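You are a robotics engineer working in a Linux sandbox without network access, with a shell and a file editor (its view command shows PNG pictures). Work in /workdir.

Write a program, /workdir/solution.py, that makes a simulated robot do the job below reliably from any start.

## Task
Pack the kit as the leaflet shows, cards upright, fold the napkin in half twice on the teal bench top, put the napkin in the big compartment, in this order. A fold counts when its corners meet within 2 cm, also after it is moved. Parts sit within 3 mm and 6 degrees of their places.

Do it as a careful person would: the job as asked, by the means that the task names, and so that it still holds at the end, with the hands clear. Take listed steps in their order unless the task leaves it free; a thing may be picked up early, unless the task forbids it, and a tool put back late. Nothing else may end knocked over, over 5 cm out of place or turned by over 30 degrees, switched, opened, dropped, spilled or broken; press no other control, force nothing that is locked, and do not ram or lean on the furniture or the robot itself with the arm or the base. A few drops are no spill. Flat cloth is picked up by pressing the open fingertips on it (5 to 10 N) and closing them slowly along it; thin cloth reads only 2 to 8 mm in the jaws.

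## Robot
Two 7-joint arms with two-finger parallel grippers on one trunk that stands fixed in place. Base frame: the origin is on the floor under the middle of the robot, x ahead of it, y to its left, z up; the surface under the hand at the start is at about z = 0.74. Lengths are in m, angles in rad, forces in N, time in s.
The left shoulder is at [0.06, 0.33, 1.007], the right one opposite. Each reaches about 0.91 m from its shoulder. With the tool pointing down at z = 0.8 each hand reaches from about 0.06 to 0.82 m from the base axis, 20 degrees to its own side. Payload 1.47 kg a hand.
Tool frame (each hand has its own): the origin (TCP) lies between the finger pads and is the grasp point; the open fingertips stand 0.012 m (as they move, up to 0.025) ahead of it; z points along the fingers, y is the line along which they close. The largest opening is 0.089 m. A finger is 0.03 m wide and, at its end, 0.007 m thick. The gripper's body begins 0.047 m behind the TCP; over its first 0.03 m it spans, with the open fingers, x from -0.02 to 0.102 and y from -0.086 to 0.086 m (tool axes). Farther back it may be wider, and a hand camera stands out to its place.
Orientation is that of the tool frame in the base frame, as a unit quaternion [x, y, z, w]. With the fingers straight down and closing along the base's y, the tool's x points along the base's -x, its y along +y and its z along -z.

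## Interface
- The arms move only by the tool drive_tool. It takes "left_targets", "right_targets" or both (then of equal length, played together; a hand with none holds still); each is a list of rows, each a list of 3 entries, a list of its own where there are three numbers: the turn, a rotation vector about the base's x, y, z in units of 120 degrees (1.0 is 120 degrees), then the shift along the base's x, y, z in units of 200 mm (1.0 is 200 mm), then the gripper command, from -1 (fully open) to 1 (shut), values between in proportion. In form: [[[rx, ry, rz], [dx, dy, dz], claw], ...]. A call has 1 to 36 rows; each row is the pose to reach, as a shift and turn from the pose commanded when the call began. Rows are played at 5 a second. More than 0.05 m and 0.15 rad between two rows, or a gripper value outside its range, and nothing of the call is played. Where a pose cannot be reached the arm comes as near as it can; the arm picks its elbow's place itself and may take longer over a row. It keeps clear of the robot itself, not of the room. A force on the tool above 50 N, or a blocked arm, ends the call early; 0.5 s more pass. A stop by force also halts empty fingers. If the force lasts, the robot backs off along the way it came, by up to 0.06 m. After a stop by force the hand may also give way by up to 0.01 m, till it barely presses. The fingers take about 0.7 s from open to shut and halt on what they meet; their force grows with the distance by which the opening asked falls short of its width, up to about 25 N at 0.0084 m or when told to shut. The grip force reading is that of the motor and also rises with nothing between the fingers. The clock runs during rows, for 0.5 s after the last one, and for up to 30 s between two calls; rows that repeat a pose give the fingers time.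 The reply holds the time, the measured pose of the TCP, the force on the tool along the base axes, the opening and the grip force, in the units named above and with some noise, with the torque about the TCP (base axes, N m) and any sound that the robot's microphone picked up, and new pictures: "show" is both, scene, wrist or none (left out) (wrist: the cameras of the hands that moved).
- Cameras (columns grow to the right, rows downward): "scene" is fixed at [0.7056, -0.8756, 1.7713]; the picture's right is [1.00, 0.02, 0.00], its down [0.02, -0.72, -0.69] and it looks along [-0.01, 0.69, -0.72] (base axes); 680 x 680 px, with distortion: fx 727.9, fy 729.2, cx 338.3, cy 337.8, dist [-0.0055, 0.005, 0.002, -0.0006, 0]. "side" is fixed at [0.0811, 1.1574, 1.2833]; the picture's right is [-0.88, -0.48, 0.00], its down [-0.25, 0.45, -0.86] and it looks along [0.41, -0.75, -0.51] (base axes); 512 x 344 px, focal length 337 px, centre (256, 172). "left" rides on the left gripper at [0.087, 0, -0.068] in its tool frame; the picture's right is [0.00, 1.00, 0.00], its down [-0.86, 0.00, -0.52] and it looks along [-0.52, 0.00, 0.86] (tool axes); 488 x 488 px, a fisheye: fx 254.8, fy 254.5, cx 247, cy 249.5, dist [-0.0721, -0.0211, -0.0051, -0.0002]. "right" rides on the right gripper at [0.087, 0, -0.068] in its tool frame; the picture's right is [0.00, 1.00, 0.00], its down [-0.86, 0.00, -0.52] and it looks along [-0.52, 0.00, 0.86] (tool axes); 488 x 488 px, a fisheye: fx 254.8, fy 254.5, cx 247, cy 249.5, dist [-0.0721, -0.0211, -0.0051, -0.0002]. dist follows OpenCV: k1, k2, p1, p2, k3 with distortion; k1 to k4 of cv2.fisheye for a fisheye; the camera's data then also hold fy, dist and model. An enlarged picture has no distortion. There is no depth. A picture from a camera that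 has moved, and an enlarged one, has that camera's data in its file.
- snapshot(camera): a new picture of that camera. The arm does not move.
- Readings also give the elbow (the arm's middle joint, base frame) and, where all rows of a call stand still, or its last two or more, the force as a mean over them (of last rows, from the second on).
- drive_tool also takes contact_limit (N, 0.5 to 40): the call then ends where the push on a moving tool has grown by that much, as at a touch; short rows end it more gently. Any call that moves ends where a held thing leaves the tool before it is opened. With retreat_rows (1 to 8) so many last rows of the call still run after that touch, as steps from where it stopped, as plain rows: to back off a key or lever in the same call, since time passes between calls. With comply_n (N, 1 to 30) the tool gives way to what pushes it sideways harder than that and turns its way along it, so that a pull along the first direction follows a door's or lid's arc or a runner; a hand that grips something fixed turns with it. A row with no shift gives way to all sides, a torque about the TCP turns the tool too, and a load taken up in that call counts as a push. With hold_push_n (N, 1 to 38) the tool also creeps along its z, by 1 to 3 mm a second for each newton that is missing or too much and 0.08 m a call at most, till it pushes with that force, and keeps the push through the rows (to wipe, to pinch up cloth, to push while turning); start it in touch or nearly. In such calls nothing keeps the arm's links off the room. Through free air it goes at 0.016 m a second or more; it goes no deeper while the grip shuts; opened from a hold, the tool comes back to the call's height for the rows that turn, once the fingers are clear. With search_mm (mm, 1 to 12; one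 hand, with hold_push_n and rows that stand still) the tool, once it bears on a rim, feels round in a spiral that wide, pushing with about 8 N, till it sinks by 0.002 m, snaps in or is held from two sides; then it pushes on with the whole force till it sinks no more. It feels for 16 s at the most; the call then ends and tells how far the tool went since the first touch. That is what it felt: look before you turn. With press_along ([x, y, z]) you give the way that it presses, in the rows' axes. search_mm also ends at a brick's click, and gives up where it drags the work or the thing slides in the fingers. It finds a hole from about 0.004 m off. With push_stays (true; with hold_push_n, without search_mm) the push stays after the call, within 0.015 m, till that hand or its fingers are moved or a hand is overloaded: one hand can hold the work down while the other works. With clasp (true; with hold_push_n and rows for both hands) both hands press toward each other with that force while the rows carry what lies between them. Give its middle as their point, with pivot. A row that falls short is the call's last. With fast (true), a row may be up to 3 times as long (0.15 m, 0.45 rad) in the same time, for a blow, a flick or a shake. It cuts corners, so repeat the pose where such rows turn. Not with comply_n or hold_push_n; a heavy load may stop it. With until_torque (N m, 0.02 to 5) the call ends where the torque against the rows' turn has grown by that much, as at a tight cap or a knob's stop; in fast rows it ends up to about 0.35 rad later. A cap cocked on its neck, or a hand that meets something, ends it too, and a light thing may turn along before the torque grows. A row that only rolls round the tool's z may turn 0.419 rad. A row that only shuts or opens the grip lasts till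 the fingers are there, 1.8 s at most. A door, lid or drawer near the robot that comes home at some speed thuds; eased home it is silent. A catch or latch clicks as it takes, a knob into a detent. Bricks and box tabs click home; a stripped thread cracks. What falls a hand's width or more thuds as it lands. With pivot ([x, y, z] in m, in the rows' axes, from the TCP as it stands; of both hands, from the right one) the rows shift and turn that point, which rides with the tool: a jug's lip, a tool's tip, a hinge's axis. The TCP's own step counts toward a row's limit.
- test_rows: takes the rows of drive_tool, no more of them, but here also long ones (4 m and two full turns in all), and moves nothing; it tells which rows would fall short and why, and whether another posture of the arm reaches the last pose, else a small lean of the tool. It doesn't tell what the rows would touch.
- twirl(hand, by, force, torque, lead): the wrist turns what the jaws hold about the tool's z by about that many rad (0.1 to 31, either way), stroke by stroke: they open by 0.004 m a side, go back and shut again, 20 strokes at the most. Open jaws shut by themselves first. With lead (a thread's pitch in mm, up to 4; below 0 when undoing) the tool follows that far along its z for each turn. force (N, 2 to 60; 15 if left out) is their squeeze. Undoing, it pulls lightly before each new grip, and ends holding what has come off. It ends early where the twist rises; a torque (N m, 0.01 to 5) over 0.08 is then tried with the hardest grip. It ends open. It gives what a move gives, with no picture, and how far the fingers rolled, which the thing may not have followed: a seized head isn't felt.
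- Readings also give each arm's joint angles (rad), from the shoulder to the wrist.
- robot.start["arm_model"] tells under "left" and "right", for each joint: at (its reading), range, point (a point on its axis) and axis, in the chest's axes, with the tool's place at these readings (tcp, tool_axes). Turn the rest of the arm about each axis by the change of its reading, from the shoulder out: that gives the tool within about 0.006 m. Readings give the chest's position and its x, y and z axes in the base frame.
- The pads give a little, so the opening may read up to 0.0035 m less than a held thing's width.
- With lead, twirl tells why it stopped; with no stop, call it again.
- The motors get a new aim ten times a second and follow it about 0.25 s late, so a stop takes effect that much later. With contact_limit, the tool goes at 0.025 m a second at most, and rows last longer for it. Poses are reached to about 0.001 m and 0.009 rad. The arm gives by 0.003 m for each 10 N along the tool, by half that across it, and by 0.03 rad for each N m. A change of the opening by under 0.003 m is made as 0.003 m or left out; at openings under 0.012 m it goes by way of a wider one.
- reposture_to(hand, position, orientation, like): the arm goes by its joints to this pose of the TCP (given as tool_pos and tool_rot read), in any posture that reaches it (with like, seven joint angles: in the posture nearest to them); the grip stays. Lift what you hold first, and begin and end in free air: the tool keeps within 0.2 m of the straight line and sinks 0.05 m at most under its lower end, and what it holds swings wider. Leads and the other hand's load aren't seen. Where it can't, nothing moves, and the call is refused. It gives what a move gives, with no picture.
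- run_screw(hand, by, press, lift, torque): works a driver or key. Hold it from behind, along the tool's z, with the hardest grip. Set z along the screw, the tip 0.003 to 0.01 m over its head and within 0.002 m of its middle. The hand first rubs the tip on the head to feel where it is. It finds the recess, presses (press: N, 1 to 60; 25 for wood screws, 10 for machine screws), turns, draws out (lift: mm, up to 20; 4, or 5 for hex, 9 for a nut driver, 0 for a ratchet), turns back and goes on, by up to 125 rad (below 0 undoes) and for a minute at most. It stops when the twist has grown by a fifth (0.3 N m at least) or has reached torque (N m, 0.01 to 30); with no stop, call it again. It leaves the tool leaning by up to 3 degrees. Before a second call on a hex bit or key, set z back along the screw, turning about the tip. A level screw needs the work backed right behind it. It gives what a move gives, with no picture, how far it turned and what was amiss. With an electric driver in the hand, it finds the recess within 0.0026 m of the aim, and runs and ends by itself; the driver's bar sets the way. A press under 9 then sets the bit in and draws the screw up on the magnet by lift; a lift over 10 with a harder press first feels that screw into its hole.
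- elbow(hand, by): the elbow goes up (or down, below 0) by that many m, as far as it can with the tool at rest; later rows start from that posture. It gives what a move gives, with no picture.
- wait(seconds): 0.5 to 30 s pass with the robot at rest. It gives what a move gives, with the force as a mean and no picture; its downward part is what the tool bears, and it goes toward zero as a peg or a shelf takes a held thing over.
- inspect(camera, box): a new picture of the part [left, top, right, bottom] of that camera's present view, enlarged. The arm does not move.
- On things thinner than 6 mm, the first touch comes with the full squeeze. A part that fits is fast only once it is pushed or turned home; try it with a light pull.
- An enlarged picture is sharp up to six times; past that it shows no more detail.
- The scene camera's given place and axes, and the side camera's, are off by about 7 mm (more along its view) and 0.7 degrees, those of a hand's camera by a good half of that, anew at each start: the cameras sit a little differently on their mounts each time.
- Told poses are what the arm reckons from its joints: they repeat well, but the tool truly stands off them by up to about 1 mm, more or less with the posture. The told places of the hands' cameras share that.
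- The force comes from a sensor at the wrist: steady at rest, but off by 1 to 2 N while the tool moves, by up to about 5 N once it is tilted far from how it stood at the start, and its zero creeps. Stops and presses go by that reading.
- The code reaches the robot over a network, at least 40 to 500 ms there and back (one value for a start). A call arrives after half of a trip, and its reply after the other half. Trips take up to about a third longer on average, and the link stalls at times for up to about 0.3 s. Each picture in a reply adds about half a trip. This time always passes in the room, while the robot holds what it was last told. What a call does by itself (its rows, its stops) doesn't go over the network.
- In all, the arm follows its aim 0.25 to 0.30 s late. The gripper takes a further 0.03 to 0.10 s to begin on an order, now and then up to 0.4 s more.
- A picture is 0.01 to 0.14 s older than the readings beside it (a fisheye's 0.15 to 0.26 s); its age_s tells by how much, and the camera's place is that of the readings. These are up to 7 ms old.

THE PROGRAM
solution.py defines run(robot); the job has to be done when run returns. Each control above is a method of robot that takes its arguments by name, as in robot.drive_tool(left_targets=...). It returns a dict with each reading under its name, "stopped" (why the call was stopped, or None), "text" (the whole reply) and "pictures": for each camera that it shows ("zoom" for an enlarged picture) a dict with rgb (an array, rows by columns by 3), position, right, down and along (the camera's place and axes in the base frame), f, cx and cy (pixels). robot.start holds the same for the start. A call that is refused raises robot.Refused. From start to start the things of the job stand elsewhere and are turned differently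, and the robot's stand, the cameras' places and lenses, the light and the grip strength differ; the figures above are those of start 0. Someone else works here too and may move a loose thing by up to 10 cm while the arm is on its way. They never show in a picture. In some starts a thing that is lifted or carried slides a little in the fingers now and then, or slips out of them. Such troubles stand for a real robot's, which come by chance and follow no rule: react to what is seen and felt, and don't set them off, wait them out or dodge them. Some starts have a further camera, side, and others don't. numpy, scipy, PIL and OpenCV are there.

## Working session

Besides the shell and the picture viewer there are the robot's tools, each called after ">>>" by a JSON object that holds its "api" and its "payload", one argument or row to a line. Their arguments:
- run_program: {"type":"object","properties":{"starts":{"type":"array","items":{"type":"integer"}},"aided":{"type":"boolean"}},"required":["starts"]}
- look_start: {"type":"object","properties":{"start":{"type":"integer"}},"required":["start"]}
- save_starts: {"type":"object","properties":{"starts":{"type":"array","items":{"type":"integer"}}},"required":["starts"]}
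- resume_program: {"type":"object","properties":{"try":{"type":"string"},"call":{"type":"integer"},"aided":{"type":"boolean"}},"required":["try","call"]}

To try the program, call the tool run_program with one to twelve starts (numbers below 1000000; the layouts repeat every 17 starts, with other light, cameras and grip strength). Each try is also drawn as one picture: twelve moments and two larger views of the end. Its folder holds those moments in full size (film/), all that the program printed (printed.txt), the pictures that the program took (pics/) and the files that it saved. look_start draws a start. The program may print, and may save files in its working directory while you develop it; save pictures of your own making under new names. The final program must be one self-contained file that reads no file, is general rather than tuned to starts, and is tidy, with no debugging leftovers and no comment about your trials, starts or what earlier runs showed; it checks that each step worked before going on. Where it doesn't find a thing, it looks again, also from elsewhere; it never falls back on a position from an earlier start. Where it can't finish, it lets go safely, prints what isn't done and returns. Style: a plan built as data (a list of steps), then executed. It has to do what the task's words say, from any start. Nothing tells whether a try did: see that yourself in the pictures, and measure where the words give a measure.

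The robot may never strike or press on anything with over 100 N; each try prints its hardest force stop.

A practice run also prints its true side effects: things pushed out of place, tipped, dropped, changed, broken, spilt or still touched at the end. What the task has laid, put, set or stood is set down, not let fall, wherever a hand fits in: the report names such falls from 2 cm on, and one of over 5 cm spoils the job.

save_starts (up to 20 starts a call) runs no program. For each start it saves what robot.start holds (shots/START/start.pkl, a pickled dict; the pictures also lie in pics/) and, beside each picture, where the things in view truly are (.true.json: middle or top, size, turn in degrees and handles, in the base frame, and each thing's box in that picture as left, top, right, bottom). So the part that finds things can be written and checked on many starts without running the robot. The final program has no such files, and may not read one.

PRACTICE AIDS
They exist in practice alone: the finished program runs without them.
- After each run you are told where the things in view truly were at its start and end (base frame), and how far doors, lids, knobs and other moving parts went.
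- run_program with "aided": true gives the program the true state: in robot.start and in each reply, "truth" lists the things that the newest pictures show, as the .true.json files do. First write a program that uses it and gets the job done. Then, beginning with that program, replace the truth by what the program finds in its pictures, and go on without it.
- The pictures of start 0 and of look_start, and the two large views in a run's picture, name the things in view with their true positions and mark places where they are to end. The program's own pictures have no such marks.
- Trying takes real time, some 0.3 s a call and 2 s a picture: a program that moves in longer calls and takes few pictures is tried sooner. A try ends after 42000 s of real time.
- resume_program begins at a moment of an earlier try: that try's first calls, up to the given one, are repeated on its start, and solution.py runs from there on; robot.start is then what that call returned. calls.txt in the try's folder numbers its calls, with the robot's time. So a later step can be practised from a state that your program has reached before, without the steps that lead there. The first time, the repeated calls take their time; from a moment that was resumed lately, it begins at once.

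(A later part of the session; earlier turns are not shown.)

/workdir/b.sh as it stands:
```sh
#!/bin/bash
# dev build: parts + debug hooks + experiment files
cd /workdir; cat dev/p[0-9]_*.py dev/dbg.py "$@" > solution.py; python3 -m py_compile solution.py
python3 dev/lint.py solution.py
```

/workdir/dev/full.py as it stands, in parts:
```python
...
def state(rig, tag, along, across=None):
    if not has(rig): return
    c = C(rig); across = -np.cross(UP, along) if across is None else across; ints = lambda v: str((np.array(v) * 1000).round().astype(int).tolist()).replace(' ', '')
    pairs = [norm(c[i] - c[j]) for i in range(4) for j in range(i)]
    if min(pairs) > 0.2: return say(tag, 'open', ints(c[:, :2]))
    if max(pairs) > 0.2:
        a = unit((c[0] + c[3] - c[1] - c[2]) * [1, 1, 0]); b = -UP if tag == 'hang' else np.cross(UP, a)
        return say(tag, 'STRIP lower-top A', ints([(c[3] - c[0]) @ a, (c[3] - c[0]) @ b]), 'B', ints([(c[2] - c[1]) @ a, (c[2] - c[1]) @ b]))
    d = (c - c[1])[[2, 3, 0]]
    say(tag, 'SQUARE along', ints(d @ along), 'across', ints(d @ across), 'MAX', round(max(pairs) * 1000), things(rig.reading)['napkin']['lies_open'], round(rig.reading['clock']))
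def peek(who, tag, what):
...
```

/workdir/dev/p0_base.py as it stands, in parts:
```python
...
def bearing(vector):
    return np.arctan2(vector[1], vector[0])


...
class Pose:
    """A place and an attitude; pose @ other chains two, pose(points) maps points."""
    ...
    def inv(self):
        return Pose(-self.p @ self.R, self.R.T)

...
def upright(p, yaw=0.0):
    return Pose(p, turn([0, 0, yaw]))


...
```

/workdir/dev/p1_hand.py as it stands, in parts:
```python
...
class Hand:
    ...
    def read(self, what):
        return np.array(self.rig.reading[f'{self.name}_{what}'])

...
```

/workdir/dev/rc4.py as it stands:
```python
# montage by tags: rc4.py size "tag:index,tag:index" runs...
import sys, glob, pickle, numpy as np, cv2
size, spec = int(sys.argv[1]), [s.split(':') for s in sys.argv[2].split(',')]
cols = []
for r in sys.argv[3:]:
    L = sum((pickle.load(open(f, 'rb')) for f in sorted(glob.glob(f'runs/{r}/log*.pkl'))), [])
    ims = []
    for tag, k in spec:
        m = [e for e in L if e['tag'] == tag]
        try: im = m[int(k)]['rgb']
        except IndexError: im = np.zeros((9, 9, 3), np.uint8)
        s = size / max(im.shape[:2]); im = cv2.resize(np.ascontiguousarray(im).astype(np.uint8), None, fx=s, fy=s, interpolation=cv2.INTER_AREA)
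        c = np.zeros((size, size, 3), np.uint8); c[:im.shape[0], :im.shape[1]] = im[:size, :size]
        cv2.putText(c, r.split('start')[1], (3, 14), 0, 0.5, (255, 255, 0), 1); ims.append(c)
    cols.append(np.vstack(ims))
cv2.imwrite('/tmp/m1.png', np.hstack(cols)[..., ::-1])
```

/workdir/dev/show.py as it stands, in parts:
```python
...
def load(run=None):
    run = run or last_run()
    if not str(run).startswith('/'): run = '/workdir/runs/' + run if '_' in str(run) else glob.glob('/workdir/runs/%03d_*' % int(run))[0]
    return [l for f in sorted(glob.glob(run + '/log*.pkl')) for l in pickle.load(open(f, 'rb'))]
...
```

```bash
cd /workdir; cat dev/p1_hand.py
```

```text
# notes (dev only)
Leaflet (start 0): 1 box; 2 divider; 3 garlic(back row,+y end)+salt(2nd); 4 vinegar(3rd)+tamper(4th, -y end);
5 dill green(front,+y end)+mustard yellow; 6 chilli red + peppercorn black(-y end); 7 gift card (+y slot) + ticket (-y slot), slots on the box's near (-x) outer wall.
Box frame (u fwd, v left, origin truth centre, mm; fit with dev/fitgeo.py): apparent rim edges uf=180 un=-165.6 hw=117.75 wall=7.5 zr=36; holes top z=22.4, back row u=144.23 r=21,21,19,17.5; front row u=88.33 r=16; pitch 53 (v=79.5,26.5,..)
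slots z=17.3 u=-172.94; card slot v 81.7..-9.9 (w 4), ticket slot v -33..-82.5 (w 5). floor z=6. table z=0.74. Hand cam errors up to 9mm/7mrad; edge fit gives ~0.2mm.
Tool att(yaw,tilt): camera on the outward side (joint7~0). Wrist flips posture when joint6 passes 0 with lateral moves. After "fell short" commanded pose = reached pose.
Divider guides: posts u 47-52, 59-64 (gap centre 55.5), v 104.5..110. Fingers: tip z=+23 shut/22 at 45mm/12 open; 6.1 thick for z>0, 12 thick behind; pads z -15..21; x +-15.
Design: hand-eye calib = box edges (4-5 views) + finger outline; look at box from pre-insert pose; ticket gripped by its edges with tilt (far), relay via big compartment when one grasp can't serve both ends.
Code: dev/p0_base.py (Pose, View, Linkage), dev/p1_hand.py (Hand, Rig), dev/dbg.py (logs every look to log.pkl), ./b.sh dev/eN.py builds solution.py. dev/show.py RUN "idx" cols size -> /tmp/m1.png.
Each start in a run_program reply costs ~1.2k tokens: print little. Survey data set (aided): runs/006_start0..8 (tags first, cal, fing, jars, napkin, leaflet)
Leaflet identical in layouts 0-8 (checked); check 9-16 some time.
dev/p2_edges.py (fit/trace/Chart/tones), dev/p3_kit.py (colours, box model, find_box, solve_mount) work; dev/lib.py = offline helpers (mkview, truth, draw); dev/fix006.pkl = fixes for runs/006.
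calibration recipe in dev/e_calib.py (calib()). Arm has dead band ~0.5mm for tiny moves; reached within ~0.5-1mm. run 007: pre/grip/held/side pictures of 5 shapes (idx 14+4j+i).
NAPKIN (315x307, cloth sim costs ~5 s real per sim s): pinch = both tips ON cloth, w 20-30mm, hold_push 7N (width 0 = missed, .002 one layer, .0076 two). Pinching hems folds a tab back (bad).
Best: two hands pinch ON the crease line at edge middles (closing across crease), lift 175, lay down by dragging -> corners 4-7mm. One hand on the 157mm strip droops -> need two hands. dev/nap.py helpers, e4.py.
Hands back to back (cameras pointing away) can be 0.107 apart at tilt 0 (0.10 at 4 deg). joint ranges +-175 (j6 -95..178, j4 -3..181).
Napkin plan: left-hand drag if right can't reach; fold 1 (side-edge middles, rotate crease to ~20 deg, lay toward -y); fold 2 two hands back to back, lay toward +x; release; re-pinch by crease; lay into bay toward +x.
dev/p7_napkin.py (Cloth, find_cloth) good; dev/p8_fold.py (drag + fold 1 work, run 015). Build: ./b.sh dev/cal.py dev/e6.py. Pinch must close ALONG a free edge. Fold 2 pinch (w40, 7.5N) took only the top layer (width .0026).
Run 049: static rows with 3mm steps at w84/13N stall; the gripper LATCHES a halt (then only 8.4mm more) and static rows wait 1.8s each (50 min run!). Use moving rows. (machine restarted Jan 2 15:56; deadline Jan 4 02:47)
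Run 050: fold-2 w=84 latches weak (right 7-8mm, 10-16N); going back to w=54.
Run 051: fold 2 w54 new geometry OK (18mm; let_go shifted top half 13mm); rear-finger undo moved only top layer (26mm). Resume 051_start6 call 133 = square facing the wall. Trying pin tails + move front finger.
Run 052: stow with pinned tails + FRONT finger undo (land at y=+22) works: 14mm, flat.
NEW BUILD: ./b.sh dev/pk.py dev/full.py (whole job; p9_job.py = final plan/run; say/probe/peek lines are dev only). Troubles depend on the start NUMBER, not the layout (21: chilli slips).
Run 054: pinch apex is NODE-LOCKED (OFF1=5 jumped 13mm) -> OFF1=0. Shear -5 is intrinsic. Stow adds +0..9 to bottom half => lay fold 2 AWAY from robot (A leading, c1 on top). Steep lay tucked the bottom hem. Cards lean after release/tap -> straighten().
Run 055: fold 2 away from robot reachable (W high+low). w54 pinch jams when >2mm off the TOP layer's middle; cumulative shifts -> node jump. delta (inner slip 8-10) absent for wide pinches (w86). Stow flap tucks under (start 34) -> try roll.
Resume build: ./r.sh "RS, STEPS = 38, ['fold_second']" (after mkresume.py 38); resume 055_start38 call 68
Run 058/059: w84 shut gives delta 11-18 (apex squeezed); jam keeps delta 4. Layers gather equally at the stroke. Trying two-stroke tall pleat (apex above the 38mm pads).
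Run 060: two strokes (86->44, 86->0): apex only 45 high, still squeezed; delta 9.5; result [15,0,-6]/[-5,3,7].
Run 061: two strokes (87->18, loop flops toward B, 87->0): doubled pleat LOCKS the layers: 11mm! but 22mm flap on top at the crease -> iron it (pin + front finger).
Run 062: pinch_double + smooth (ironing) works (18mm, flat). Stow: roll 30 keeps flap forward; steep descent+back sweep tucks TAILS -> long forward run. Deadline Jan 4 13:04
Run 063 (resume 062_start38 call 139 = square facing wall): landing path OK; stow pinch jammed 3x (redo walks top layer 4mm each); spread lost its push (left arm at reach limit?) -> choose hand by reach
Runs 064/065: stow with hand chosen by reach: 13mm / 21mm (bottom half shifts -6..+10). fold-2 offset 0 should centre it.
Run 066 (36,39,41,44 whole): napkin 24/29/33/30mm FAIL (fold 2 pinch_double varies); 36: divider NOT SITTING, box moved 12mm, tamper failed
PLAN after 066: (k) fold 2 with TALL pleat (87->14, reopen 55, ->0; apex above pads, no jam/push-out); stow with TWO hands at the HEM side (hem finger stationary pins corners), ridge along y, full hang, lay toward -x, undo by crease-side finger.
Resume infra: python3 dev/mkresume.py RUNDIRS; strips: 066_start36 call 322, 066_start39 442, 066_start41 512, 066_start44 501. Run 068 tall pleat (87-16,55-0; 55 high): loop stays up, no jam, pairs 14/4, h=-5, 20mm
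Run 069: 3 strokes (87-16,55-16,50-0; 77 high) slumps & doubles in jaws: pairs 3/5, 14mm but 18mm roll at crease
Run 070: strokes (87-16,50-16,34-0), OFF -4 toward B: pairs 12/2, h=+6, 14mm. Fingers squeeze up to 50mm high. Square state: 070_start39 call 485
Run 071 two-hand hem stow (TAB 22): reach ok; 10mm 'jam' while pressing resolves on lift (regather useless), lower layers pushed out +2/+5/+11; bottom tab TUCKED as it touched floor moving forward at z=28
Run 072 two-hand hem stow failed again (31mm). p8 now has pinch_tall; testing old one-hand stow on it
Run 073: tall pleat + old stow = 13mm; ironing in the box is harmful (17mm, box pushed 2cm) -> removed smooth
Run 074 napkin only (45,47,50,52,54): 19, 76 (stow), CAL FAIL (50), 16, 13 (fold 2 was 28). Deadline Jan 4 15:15
find_box multi-start fixed cal of 50. Next: stow B (two hands, crease side, low carry), vision-corrected last stroke in fold 2. logs now split log00.pkl..; dev/rc3.py '[idx]' size runs.. = montage
Resume 074: strips 45:98 47:98 52:112 54:117; squares 45:138 47:138 52:152 54:157
Run 076 stow B: pinch adds nothing, touch-down good; backward sweep buckles bottom tails (-18) -> keep moving forward
Run 077: STOW B WORKS (forward-only landing; offsets kept within 2mm even after 2 jam retries). Next: centre() by sight before strokes 2,3
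Run 079: centring by sight works (54: 12mm). stroke retries when stalled.


def claw_for(width):
    return float(np.clip(1 - 2 * width / 0.0893, -1, 1))


def easing(count):
    shares = np.arange(1, count + 1) / count
    return shares - 0.2 * np.sin(2 * np.pi * shares) / (2 * np.pi)


def between(start, goals, pace, arm=0.2):
    """Poses from start through the goals, at most pace apart, easing in and out of each leg."""
    poses = []
    for goal in goals:
        length, angle = start.gap(goal)
        count = int(np.ceil(1.2 * max(length / pace, angle / min(0.14, pace / arm), 1e-6)))
        poses += [start.toward(goal, share) for share in easing(count)]
        start = goal
    return poses


def row(start, pose, claw):
    return [(turn_of(pose.R @ start.R.T) / rad(120)).tolist(), ((pose.p - start.p) / 0.2).tolist(), float(claw)]


class Hand:
    """One arm with its gripper and camera."""

    def __init__(self, rig, name):
        start = rig.robot.start
        self.rig, self.robot, self.name = rig, rig.robot, name
        chest = Pose(start['chest position'], np.array(start['chest axes']).T)
        self.arm = Linkage(start['arm_model'][name], chest)
        self.side = 1 if name == 'left' else -1
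        self.rest = tool([0.4, 0.6 * self.side, 1.05], 0.6 * self.side, 0.1)
        self.claw = -1.0
        self.lens = View(start['pictures'][name])
        self.mount = self.pose.inv() @ self.lens.told
        self.fix = np.zeros(6)

    def read(self, what):
        return np.array(self.rig.reading[f'{self.name}_{what}'])

    @property
    def pose(self):
        return Pose(self.read('tool_pos'), Rotation.from_quat(self.read('tool_rot')).as_matrix())

    @property
    def width(self):
        return float(self.read('gripper_width'))

    def play(self, poses, claws=None, **options):
        return self.rig.play({self: poses}, {self: claws} if claws is not None else {}, **options)

    def move(self, *goals, pace=0.045, hold=0, **options):
        return self.play(between(self.pose, goals, pace) + [goals[-1]] * hold, **options)

    def route(self, goal, height=CRUISE):
        """Three stations to the goal: up clear of the bench, half way round, and over the goal."""
        first, last = (pose.at_height(max(pose.p[2], height)) for pose in (self.pose, goal))
        half = first.toward(last, 0.5)
        swings = self.arm.swing(first), self.arm.swing(last)
        if abs(swings[0] - swings[1]) > 2:
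            half = tool(half.p, self.arm.azimuth(half.p) + np.mean(swings))
        return [self.arm.eased(pose) for pose in (first, half, last)]

    def travel(self, stations, pace=0.045):
        """Goes through the stations in short legs, and undoes any twist that the upper arm gathers on the way."""
        for station in stations:
            start = self.pose
            count = int(start.gap(station)[0] / 0.22) + 1
            for k in range(count):
                pose = self.arm.eased(start.toward(station, (k + 1) / count))
                stopped = self.move(pose, pace=pace)
                if self.wound and 'left the tool' not in (stopped or ''):
                    stopped = self.unwind(pose)
                if stopped and 'out of reach' not in stopped:
                    return stopped
        return stopped

    def go(self, goal, hold=0):
        """Takes the empty hand to the goal over the tops of things."""
        self.travel(self.route(goal))
        return self.move(goal, hold=hold)

    @property
    def wound(self):
        joints = self.read('joint angles')
        return abs(joints[2]) > (1.0 if joints[1] < 0.3 else 1.6) or abs(joints[4]) > 2.1

    def unwind(self, goal):
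        """Rises, takes a plain posture well over the goal, and comes down on it."""
        high = self.arm.eased(goal.at_height(max(goal.p[2], BENCH + 0.27)))
        self.move(self.arm.eased(self.pose.at_height(high.p[2])))
        before = self.read('joint angles')
        ok = self.reposture(high)
        say(' UNWIND', self.name, ok, np.degrees(before).round(), np.degrees(self.read('joint angles')).round())
        return self.move(high, goal)

    def grip(self, width):
        """Sets the opening; a width of 0 squeezes with the full force."""
        return self.rig.grip([self], width)

    def reposture(self, pose):
        joints = self.arm.posture(pose)
        if joints is None:
            return False
        try:
            self.rig.note(self.robot.reposture_to(
                hand=self.name, position=pose.p.tolist(), like=joints.tolist(),
                orientation=Rotation.from_matrix(pose.R).as_quat().tolist()))
        except self.robot.Refused:
            return False
        return True

    def park(self):
        if self.pose.gap(self.rest)[0] > 0.02:
            self.go(self.rest)

    def look(self, points=None, pad=5):
        """A new picture from this hand: the whole fisheye, or enlarged round the points."""
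        if points is None:
            data = self.rig.note(self.robot.snapshot(camera=self.name))['pictures'][self.name]
        else:
            pixels = self.lens.project(points, (self.pose @ self.mount).nudged(self.fix))
            middle = np.clip((pixels.min(0) + pixels.max(0)) / 2, 60, 428)
            half = np.clip(np.ptp(pixels, axis=0).max() / 2 + pad, 30, 150)
            box = np.clip([middle - half, middle + half], 0, 488).ravel().astype(int).tolist()
            data = self.rig.note(self.robot.inspect(camera=self.name, box=box))['pictures']['zoom']
        view = View(data, self, None, self.width)
        view.tcp = view.told @ self.mount.inv()
        view.eye = view.told.nudged(self.fix)
        return view


class Rig:
    """The robot with its latest readings."""

    def __init__(self, robot):
        self.robot, self.reading = robot, dict(robot.start)
        self.left, self.right = self.hands = [Hand(self, name) for name in HANDS]

    def other(self, hand):
        return self.left if hand is self.right else self.right

    def note(self, reply):
        self.reading.update(reply)
        return reply

    def play(self, paths, claws, **options):
        """Drives each hand through its poses, one a row; tells why that ended early, if it did."""
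        starts = {hand: hand.pose for hand in paths}
        steps = {hand: [(starts[hand], hand.claw)] for hand in paths}
        for k, poses in enumerate(zip(*paths.values())):
            gaps = np.array([steps[hand][-1][0].gap(pose) for hand, pose in zip(paths, poses)])
            count = int((gaps / [0.049, 0.147]).max()) + 1
            for hand, pose in zip(paths, poses):
                last, claw = steps[hand][-1][0], claws[hand][k] if hand in claws else hand.claw
                steps[hand] += [(last.toward(pose, (j + 1) / count), claw) for j in range(count)]
        for first in range(1, max(map(len, steps.values())), 36):
            rows = {}
            for hand in paths:
                part = steps[hand][first:first + 36]
                rows[hand.name + '_targets'] = [row(starts[hand], pose, claw) for pose, claw in part]
                starts[hand], hand.claw = part[-1]
            reply = self.note(self.robot.drive_tool(**rows, **options))
            short = [str(value) for key, value in reply.items() if 'out of reach' in key]
            if reply['stopped'] or short:
                return reply['stopped'] or 'out of reach: ' + short[0]
        return None

    def move(self, goals, pace=0.045, hold=0, **options):
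        """Moves the hands together, each through its own list of goals."""
        paths = {hand: [hand.pose] for hand in goals}
        for leg in zip(*goals.values()):
            count = max(len(between(paths[hand][-1], [goal], pace)) for hand, goal in zip(goals, leg))
            for hand, goal in zip(goals, leg):
                paths[hand] += [paths[hand][-1].toward(goal, share) for share in easing(count)]
        return self.play({hand: path[1:] + path[-1:] * hold for hand, path in paths.items()}, {}, **options)

    def go(self, goals, hold=0):
        """Takes the hands to their goals over the tops of things."""
        return self.move({hand: hand.route(goal) + [goal] for hand, goal in goals.items()}, hold=hold)

    def grip(self, hands, width, rows=2):
        return self.play({hand: [hand.pose] * rows for hand in hands}, {hand: [claw_for(width)] * rows for hand in hands})

    def carry(self, grips, frames):
        """Takes the hands along with a moving frame, in which grips gives their poses."""
        return self.play({hand: [hand.arm.eased(frame @ grip) for frame in frames] for hand, grip in grips.items()}, {})

    def wake(self):
        for hand in self.hands:
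            hand.reposture(hand.rest)

    def withdraw(self):
        """Sets down whatever the hands still hold, lets go of it, and parks them."""
        holding = [hand for hand in self.hands if hand.claw > 0.95 and hand.width > 0.001]
        if holding:
            drop = min(hand.pose.p[2] for hand in holding) - BENCH - 0.03
            self.move({hand: [hand.pose + -max(drop, 0.001) * UP] for hand in holding}, pace=0.006, contact_limit=4)
        for hand in holding:
            hand.grip(min(hand.width + 0.012, OPEN))
        for hand in self.hands:
            hand.park()
```

```bash
cd /workdir && grep -n "LEAD\|OFF\|0\.002" dev/old_fold7.py | head; cat > dev/a85.py <<'E'
from lib import *
def things(t): return {x['name']: x for x in (t['things'] if isinstance(t, dict) else t)}
for r in sorted(glob.glob('/workdir/runs/083_*') + glob.glob('/workdir/runs/085_*')):
    L = sum((pickle.load(open(f, 'rb')) for f in sorted(glob.glob(f'{r}/log*.pkl'))), [])
    said = open(r + '/said.txt').read().split('\n')
    k = [int(l.split()[0]) for l in said if ' final ' in l][-1]
    a, b = L[k - 2], L[k - 1]
    tl, tr = [Pose(*e['meas'])([0, 0, 0.023]) for e in (a, b)]
    f = upright(tl, bearing(tl - tr))
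    c = f.inv()(np.array(things(a['truth'])['napkin']['own_corners'])) * 1000
    ln, lat = abs(c[:, 1]), c[:, 0]
    out = []
    for tag in ('hang', 'laid', 'seen'):
        l = [l for l in said if f' {tag} SQUARE' in l][0].split()
        al, ac = np.array(eval(l[4])), np.array(eval(l[6]))
        out.append([(al[1] + al[2] - al[0]) / 2, (ac[1] + ac[2] - ac[0]) / 2])
    p = np.array([(ln[0] + ln[3] - ln[1] - ln[2]) / 2, (lat[0] + lat[3] - lat[1] - lat[2]) / 2])
    print(r[-11:], 'w', round(a['width'] * 1000), round(b['width'] * 1000), 'len', ln.round().astype(int), 'lat', lat.round().astype(int), 'pred', p.round(), 'res', *[(np.array(o) - p).round().astype(int) for o in out], [l.split()[-1] for l in said if ' final ' in l][-1])
E
python3 dev/a85.py
```

```text
110:    for step in [0.012] + [0.002] * 9:
169:            self.cloth = find_cloth(view, self.level + 0.002)
251:        self.touch_down(self.spots_across(*self.cloth.line(rad(120), 0.5, 0.018) + OFF2 * along), WIDE, 2)
252:        gathered = pinch_middle(rig, OFF2 * along)
283:MID3, JAM, OFF2, SPREAD = 0.42, 0.0085, -0.004, 0.082
083_start50 w 3 9 len [77 68 78 75] lat [47 31 31 45] pred [ 3. 15.] res [ 9 -4] [-3 -1] [ 1 -2] [-1.0,2.7]
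083_start55 w 6 3 len [101  89 100 100] lat [34 22 16 32] pred [ 6. 14.] res [ 1 -2] [-2 -6] [-3 -7] [-1.0,3.7]
083_start66 w 4 4 len [86 87 88 85] lat [39 25 28 38] pred [-2. 12.] res [ 6 -7] [ 0 -6] [ 0 -6] [-2.0,1.0]
083_start67 w 4 10 len [84 86 88 80] lat [42 30 29 40] pred [-5. 12.] res [ 8 -1] [-2  1] [1 3] [-1.8,-0.3]
083_start68 w 3 9 len [81 69 84 78] lat [45 31 29 42] pred [ 3. 13.] res [ 11 -11] [-1 -5] [ 1 -8] [-1.3,-2.3]
083_start69 w 9 3 len [94 83 93 93] lat [38 24 20 37] pred [ 5. 15.] res [-4 -1] [-6 -2] [-4 -2] [-1.5,2.5]
083_start70 w 12 10 len [ 99  96  99 101] lat [36 24 25 34] pred [ 3. 10.] res [-1 -7] [-4 -9] [-5 -9] [-0.5,3.5]
083_start71 w 5 9 len [84 71 82 80] lat [47 34 32 44] pred [ 5. 13.] res [ 6 -7] [ 1 -7] [ 2 -9] [-0.8,-2.5]
083_start73 w 4 6 len [90 78 86 89] lat [29 24 20 28] pred [7. 6.] res [-1 -2] [-8 -1] [-8 -1] [-0.5,1.0]
083_start74 w 6 10 len [91 78 85 91] lat [32 25 22 30] pred [10.  7.] res [-2 -4] [-7 -2] [-6 -2] [-0.3,2.2]
085_start50 w 4 3 len [92 74 82 90] lat [36 38 36 35] pred [13. -1.] res [ 0 -1] [-4 -1] [-4 -3] [-0.5,-4.2]
085_start55 w 6 3 len [103  82  93 101] lat [28 27 23 27] pred [14.  3.] res [-8  5] [-12   4] [-11   3] [2.2,2.5]
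085_start67 w 11 3 len [106  83  89 103] lat [28 35 33 27] pred [18. -7.] res [-1  1] [-7  2] [-9  0] [1.0,-1.7]
085_start68 w 4 3 len [95 69 81 99] lat [34 38 35 31] pred [22. -4.] res [ 3 -2] [-4 -3] [-7 -6] [1.2,2.2]
085_start69 w 5 4 len [101  89 102 100] lat [30 22 17 28] pred [5. 9.] res [ 0 -5] [-6 -1] [-7 -1] [-1.3,4.5]
085_start73 w 11 8 len [107  91  91 106] lat [30 29 30 29] pred [16.  0.] res [  9 -17] [  5 -16] [ -1 -22] [2.2,2.2]
085_start74 w 11 3 len [100  77  83 100] lat [31 38 39 30] pred [20. -8.] res [-5  4] [-11   2] [-13   1] [0.5,-0.3]
```

```bash
cd /workdir && python3 dev/rc4.py 330 "p:0" 085_start50 085_start55 085_start67 085_start68 085_start74
```

```text
(no output)
```

View /tmp/m1.png

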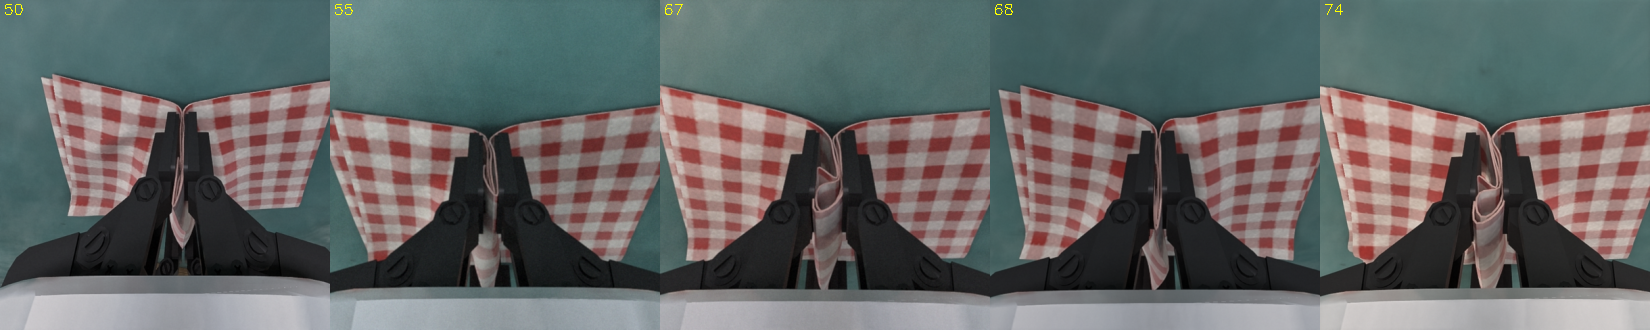

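```bash
cd /workdir && grep -n -A32 "def pinch_middle" dev/old_fold7.py; grep -h -E "centre|ends|final" runs/085_start67/said.txt runs/085_start68/said.txt runs/083_start67/said.txt | cut -c1-70
```

```text
51:def pinch_middle(rig, bias):
52-    """Gathers the strip's middle till its bend stands above the pads, which would else squeeze the inner layer out.
53-
54-    The hands are centred by sight between the strokes. Gives the length gathered from each half.
55-    """
56-    def offsets():
57-        return {hand: np.nan_to_num(cloth_middle(hand.look(), -0.019, 0.16) + bias) for hand in rig.hands}
58-
59-    def gather(wide, narrow):
60-        stroke(rig, wide, narrow, 11)
61-        rig.move({hand: [hand.pose + 0.007 * UP] for hand in rig.hands}, hold=2)
62-
63-    poses, gathered = {hand: hand.pose + -fingertip(WIDE) * UP for hand in rig.hands}, (WIDE - 0.016) / 2
64-    gather(WIDE, 0.016)
65-    for before, wide, narrow in ((0.016, 0.05, 0.016), (0.016, LAST, 0), (0.006, 0.034, 0)):
66-        rig.grip(rig.hands, wide)
67-        for tries_left in (2, 1, 0):
68-            rig.move({hand: [hand.pose.at_height(pose.p[2] + 0.03), pose + 0.03 * UP, pose + fingertip(wide) * UP]
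69-                      for hand, pose in poses.items()}, hold=3)
70-            shifts = offsets()
71-            say(' centre', np.array([s @ unit(-bias) for s in shifts.values()]) * 1000)
72-            if not tries_left or max(map(norm, shifts.values())) < 0.0015:
73-                break
74-            poses = {hand: pose + shifts[hand] for hand, pose in poses.items()}
75-        peek(rig, 'centred', bias)
76-        gather(wide, narrow)
77-        gathered += (wide - before) / 2
78-        if not narrow:
79-            misses = np.array(list(offsets().values())) @ unit(-bias) - 0.001
80-            say(' final', misses * 1000 + 1)
81-            peek(rig, 'pinched', -np.cross(UP, pair_frame(rig).R[:, 0]))
82-            if abs(misses.mean()) < 0.003 and abs(misses).max() < 0.006:
83-                break
 21   ends [129.5,123.0]
 22   ends [137.5,140.0]
 22  centre [-0.8,-0.3]
 22 centred STRIP lower-top A [-7,-1] B [-6,-3]
 23   ends [116.0,112.0]
 24   ends [134.5,130.0]
 24  centre [-2.0,-3.7]
 25   ends [117.5,110.0]
 26   ends [130.0,135.5]
 26  centre [-0.3,1.2]
 26 centred STRIP lower-top A [-5,-1] B [-6,-3]
 27   ends [109.0,99.0]
 28   ends [120.0,119.5]
 28  final [1.0,-1.7]
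 24   ends [129.5,124.5]
 25   ends [141.5,136.0]
 25  centre [-1.5,-4.2]
 26   ends [131.0,123.5]
 27   ends [138.0,141.5]
 27  centre [-0.3,0.2]
 27 centred STRIP lower-top A [-3,-1] B [-9,-4]
 28   ends [121.5,110.0]
 29   ends [130.5,137.0]
 29  centre [1.7,1.7]
 30   ends [120.0,111.5]
 31   ends [133.0,135.5]
 31  centre [0.2,-0.3]
 31 centred STRIP lower-top A [-3,-1] B [-9,-3]
 32   ends [104.0,93.5]
 33   ends [122.0,129.5]
 33  final [1.2,2.2]
 18   ends [123.0,125.0]
 19   ends [123.5,125.0]
 23   ends [128.0,122.5]
 24   ends [131.5,137.5]
 24  centre [-1.3,-1.0]
 24 centred STRIP lower-top A [-6,0] B [-3,-2]
 25   ends [119.0,110.0]
 26   ends [127.0,134.0]
 26  centre [0.5,-0.5]
 26 centred STRIP lower-top A [-5,-1] B [-3,-1]
 27   ends [100.0,95.5]
 28   ends [110.5,118.0]
 28  final [-1.8,-0.3]
 33   ends [63.0,86.0]
 34   ends [92.0,68.5]
 35   ends [57.0,89.0]
 36   ends [93.0,65.5]
 37   ends [60.5,85.0]
 38   ends [95.0,64.0]
 39   ends [47.5,91.0]
 40   ends [82.5,74.5]
 41   ends [57.0,79.0]
 42   ends [93.0,64.0]
 43   ends [60.0,69.5]
 44   ends [91.0,63.5]
```

```bash
cd /workdir && for d in runs/04[1289]_* runs/05[0-9]_* runs/06[89]_* runs/070_* runs/074_* runs/079_* runs/08[012]_*; do echo "$(basename $d): $(cat $d/said.txt $d/printed.txt 2>/dev/null | grep -E "seen SQUARE|^ *[0-9]* *folded|SQUARE" | grep -v "MAX [0-9][0-9][0-9]" | head -3 | sed 's/SQUARE along//; s/across//; s/^ *[0-9]* //' | cut -c1-48 | tr '\n' '|')"; done
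```

```text
041_start0: 
041_start6: 
042_start6: 
048_start6: 
049_start6: 
050_start6: 
051_start6: 
052_start6: 
053_start17: 
053_start21: 
054_start34: hang  [17,24,34]  [-7,12,-9] MAX 48 0.09 857|laid  [15,16,26]  [-8,5,-20] MAX 33 0.24 861|seen  [15,16,24]  [-8,4,-22] MAX 33 0.27 892|
054_start38: hang  [3,23,10]  [-4,-16,-9] MAX 35 0.08 822|laid  [0,-19,-34]  [-5,-18,-13] MAX 37 0.23 827|seen  [-1,-10,-25]  [-2,-13,-8] MAX 26 0.26 860|
055_start34: hang  [19,6,5]  [-14,-3,1] MAX 36 0.07 177|laid  [15,-4,-6]  [-11,-1,5] MAX 26 0.24 182|seen  [15,-5,-7]  [-11,-1,5] MAX 27 0.28 209|
055_start38: hang  [16,-15,-20]  [-12,13,21] MAX 52 0.07 239|laid  [11,-34,-41]  [-8,26,32] MAX 66 0.27 244|seen  [13,-36,-43]  [-8,21,27] MAX 66 0.29 273|
057_start38: 
058_start38: hang  [17,23,9]  [-9,-11,0] MAX 28 0.08 182|laid  [9,8,-12]  [-8,-10,4] MAX 24 0.22 187|seen  [10,14,-6]  [-7,0,13] MAX 26 0.27 216|
059_start38: 
068_start39: hang  [18,10,10]  [-7,-9,-6] MAX 28 0.08 735|laid  [14,-1,-5]  [-7,-6,-2] MAX 20 0.23 739|seen  [14,-1,-5]  [-8,-6,-2] MAX 20 0.26 760|
069_start39: hang  [8,4,2]  [-3,6,10] MAX 19 0.07 737|laid  [2,-2,-7]  [-2,5,9] MAX 14 0.20 741|seen  [2,-3,-7]  [-2,5,9] MAX 14 0.24 762|
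070_start39: hang  [14,11,10]  [-5,8,11] MAX 23 0.07 742|laid  [12,9,7]  [-6,4,4] MAX 14 0.22 746|seen  [12,9,6]  [-6,4,4] MAX 14 0.25 767|
074_start45: hang  [8,12,12]  [-1,6,8] MAX 19 0.07 204|laid  [5,6,3]  [-1,8,10] MAX 11 0.22 207|seen  [5,6,3]  [-1,8,10] MAX 11 0.26 235|
074_start47: hang  [16,17,16]  [-6,-13,-12] MAX 22 0.07 228|laid  [15,12,9]  [-6,-15,-13] MAX 19 0.22 232|seen  [14,10,8]  [-7,-15,-13] MAX 19 0.26 258|
074_start50: 
074_start52: hang  [10,13,10]  [-4,4,5] MAX 16 0.08 224|laid  [5,5,0]  [-3,6,10] MAX 14 0.23 228|seen  [4,6,1]  [-4,5,10] MAX 14 0.26 253|
074_start54: hang  [21,41,41]  [-6,-14,-12] MAX 49 0.08 306|laid  [16,30,28]  [-2,-10,-8] MAX 32 0.21 310|seen  [13,26,24]  [-2,-10,-8] MAX 28 0.25 342|
079_start54: hang  [15,16,15]  [-6,-8,-7] MAX 21 0.07 363|laid  [12,10,7]  [-5,-7,-4] MAX 13 0.20 367|seen  [10,8,6]  [-6,-8,-5] MAX 12 0.25 397|
080_start50: hang  [14,13,12]  [-9,-5,-2] MAX 20 0.06 351|laid  [7,7,4]  [-7,-3,-1] MAX 10 0.19 355|seen  [7,7,5]  [-6,-2,0] MAX 9 0.24 376|
080_start55: hang  [11,-2,-2]  [-6,13,14] MAX 35 0.09 236|laid  [7,-9,-12]  [-4,13,16] MAX 28 0.21 239|seen  [7,-10,-13]  [-4,12,15] MAX 28 0.25 263|
080_start59: hang  [20,18,18]  [-13,1,2] MAX 25 0.08 234|laid  [13,11,10]  [-9,4,6] MAX 16 0.21 238|seen  [11,9,9]  [-10,3,5] MAX 16 0.25 262|
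080_start60: hang  [16,13,11]  [-6,6,10] MAX 22 0.08 268|laid  [14,10,7]  [-4,4,7] MAX 15 0.21 272|seen  [12,9,7]  [-6,3,6] MAX 14 0.26 296|
080_start65: hang  [21,20,22]  [-9,1,1] MAX 32 0.09 270|laid  [14,11,9]  [-9,2,5] MAX 17 0.21 274|seen  [13,11,10]  [-11,1,4] MAX 17 0.25 302|
081_start0: 
082_start0: 
```

```bash
cd /workdir && cat r.sh dev/mkresume.py; ls dev/*.py | tr '\n' ' '; grep -n "LAST" dev/old_fold7.py; cat dev/res2.py 2>/dev/null; grep -n "snapshot" runs/085_start68/calls.txt | sed -n '20,60p' | cut -c1-80; tail -22 runs/085_start73/calls.txt | cut -c1-80
```

```text
#!/bin/bash
# resume build: parameters as arguments (python lines)
cd /workdir; printf '%s\n' "" "$@" > dev/x.py; ./b.sh dev/pk.py dev/full.py dev/res.py dev/nx.py dev/ex1.py dev/x.py
# writes dev/res.py: what a resumed dev run needs from the start reply (arm model, camera data), and the calibration of that try
import sys, pickle, numpy as np, glob, re
def plain(x):
    if isinstance(x, dict): return {k: plain(v) for k, v in x.items() if k not in ('rgb', 'text')}
    return x.tolist() if isinstance(x, np.ndarray) else x
S, F = {}, {}
for run in sys.argv[1:]:
    n = int(run.split('start')[1]); s = plain(pickle.load(open(f'/workdir/shots/{n}/start.pkl', 'rb')))
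    s['pictures'] = {k: dict(s['pictures'][k], rgb=None) for k in ('left', 'right')}; S[n] = s
    line = [l for l in open(f'/workdir/runs/{run}/said.txt') if ' fix [' in l][-1].split('fix ')[1]
    F[n] = eval(re.sub(r'\] (?=[\[\-\d])', '], ', line))
open('/workdir/dev/res.py', 'w').write(f'''
STARTS0 = {S!r}
FIXES = {F!r}
def resumed(robot):
    now = dict(robot.start); robot.start = STARTS0[RS]; rig = Rig(robot); rig.note(now); packer = Packer(rig)
    fixes, box, yaw = FIXES[RS]; packer.box = upright(box, yaw)
    for h, fix in zip(rig.hands, fixes):
        h.fix = np.array(fix) / 1000; h.lens.rgb = np.zeros((488, 488, 3), np.uint8); h.claw = claw_for(h.width) if h.width > 0.012 else 1.0
    return rig, packer
''')
dev/a85.py dev/base.py dev/cal.py dev/core.py dev/dbg.py dev/e1.py dev/e10.py dev/e2.py dev/e3.py dev/e4.py dev/e5.py dev/e6.py dev/e7.py dev/e8.py dev/e9.py dev/e_calib.py dev/ex1.py dev/fast.py dev/fitgeo.py dev/full.py dev/k1.py dev/k2.py dev/k3.py dev/lib.py dev/lint.py dev/mkresume.py dev/nap.py dev/nap_only.py dev/nx.py dev/old_ex1.py dev/old_fold.py dev/old_fold2.py dev/old_fold3.py dev/old_fold4.py dev/old_fold5.py dev/old_fold6.py dev/old_fold7.py dev/old_stripe.py dev/p0_base.py dev/p1_hand.py dev/p2_edges.py dev/p3_kit.py dev/p4_parts.py dev/p5_plan.py dev/p6_pack.py dev/p7_napkin.py dev/p8_fold.py dev/p9_job.py dev/pk.py dev/plan_t.py dev/rc.py dev/rc2.py dev/rc3.py dev/rc4.py dev/rect.py dev/res.py dev/show.py dev/sq.py dev/strip.py dev/x.py 65:    for before, wide, narrow in ((0.016, 0.05, 0.016), (0.016, LAST, 0), (0.006, 0.034, 0)):
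285:LAST = 0.044
181:181 289.2 s snapshot
213:213 349.8 s snapshot
214:214 350.4 s snapshot
158 274.1 s drive_tool
159 276.2 s drive_tool
160 278.3 s drive_tool
161 281.2 s drive_tool
162 282.3 s drive_tool
163 283.5 s drive_tool
164 284.8 s drive_tool
165 286.0 s drive_tool
166 287.5 s drive_tool
167 289.9 s drive_tool
168 291.2 s drive_tool
169 294.6 s reposture_to
170 296.2 s drive_tool
171 298.7 s drive_tool
172 300.3 s drive_tool
173 300.6 s snapshot
174 303.9 s wait
175 304.2 s snapshot
176 305.4 s drive_tool
177 308.3 s drive_tool
178 310.3 s drive_tool
179 311.4 s drive_tool
```

>>> {"api": "save_starts", "payload": {
  "starts": [68,73,67,74]
}}

```text
shots/68: start.pkl, pics/000_scene.true.json, pics/000_right.true.json, pics/000_left.true.json, pics/000_side.true.json
shots/73: start.pkl, pics/000_scene.true.json, pics/000_right.true.json, pics/000_left.true.json, pics/000_side.true.json
shots/67: start.pkl, pics/000_scene.true.json, pics/000_right.true.json, pics/000_left.true.json, pics/000_side.true.json
shots/74: start.pkl, pics/000_scene.true.json, pics/000_right.true.json, pics/000_left.true.json, pics/000_side.true.json
```

```bash
cd /workdir && for s in 67 68 74; do grep -E "snapshot" runs/085_start$s/calls.txt | tail -5 | tr '\n' ';'; echo; done; cat dev/nx.py; grep -n -A8 "^def tips_at\|^def fingertip\|^def tool\|^def overhead\|^def upright" dev/p*_*.py | cut -d: -f2- | cut -c1-150 | sed 's/^dev[^ ]*py-//'
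```

```text
131 223.7 s snapshot;148 257.2 s snapshot;163 280.1 s snapshot;195 340.0 s snapshot;196 340.7 s snapshot;
148 233.3 s snapshot;168 268.1 s snapshot;181 289.2 s snapshot;213 349.8 s snapshot;214 350.4 s snapshot;
151 247.7 s snapshot;171 286.2 s snapshot;184 306.4 s snapshot;216 365.4 s snapshot;217 366.1 s snapshot;

def run(robot):
    rig, packer = resumed(robot); folder = Folder(rig, packer); folder.size = 0.318
    try:
        view = rig.left.look(); folder.cloth = find_cloth(view); peek(folder, 'seen', view)
        for step in STEPS:
            say('==', step, round(rig.reading['clock']))
            try: carry_out(getattr(folder, step), ())
            except (Trouble, robot.Refused) as e: say('TROUBLE', e); break
    finally:
        dump(); print('\n'.join(s[4:] for s in SAID if 'lies' not in s[:10] and 'ends' not in s[:11] and 'stroke' not in s[:12] and 'UNWIND' not in s))
93:def upright(p, yaw=0.0):
94-    return Pose(p, turn([0, 0, yaw]))
95-
96-
97:def tool(p, yaw, tilt=0.0):
 the camera stands out toward yaw, and the fingers lean that way by tilt."""
99-    return Pose(p, turn([0, 0, yaw]) @ turn([0, -tilt, 0]) @ np.diag([1.0, -1.0, -1.0]))
100-
101-

103-    """The tool pose whose camera looks straight at the target."""
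104-    R = tool(target, yaw, tilt).R
105-    return Pose(np.asarray(target) - R @ (GAZE * distance + EYE), R)
--
108:def overhead(target, yaw, height, tilt=0.17):
109-    """The tool pose whose camera stands straight over the target."""
110-    R = tool(target, yaw, tilt).R
111-    return Pose(np.asarray(target) + height * UP - R @ EYE, R)
112-
113-

115-    return np.array([[x, y, z] for x in (low[0], high[0]) for y in (low[1], high[1]) for z in (low[2], high[2])])
116-
--
31:def fingertip(width):
32-    """How far the fingertips stand ahead of the TCP."""
33-    return np.sqrt(0.055 ** 2 - (width / 2 - 0.01) ** 2) - 0.031
34-
35-
36:def tips_at(point, yaw, tilt, width):
37-    """The tool pose that has the fingertips just on this point."""
38-    pose = tool(point, yaw, tilt)
, 2])
40-
41-

43-    """Marks the pixels covered by convex lumps, each given by its corners."""
2], np.uint8) if mask is None else mask
```

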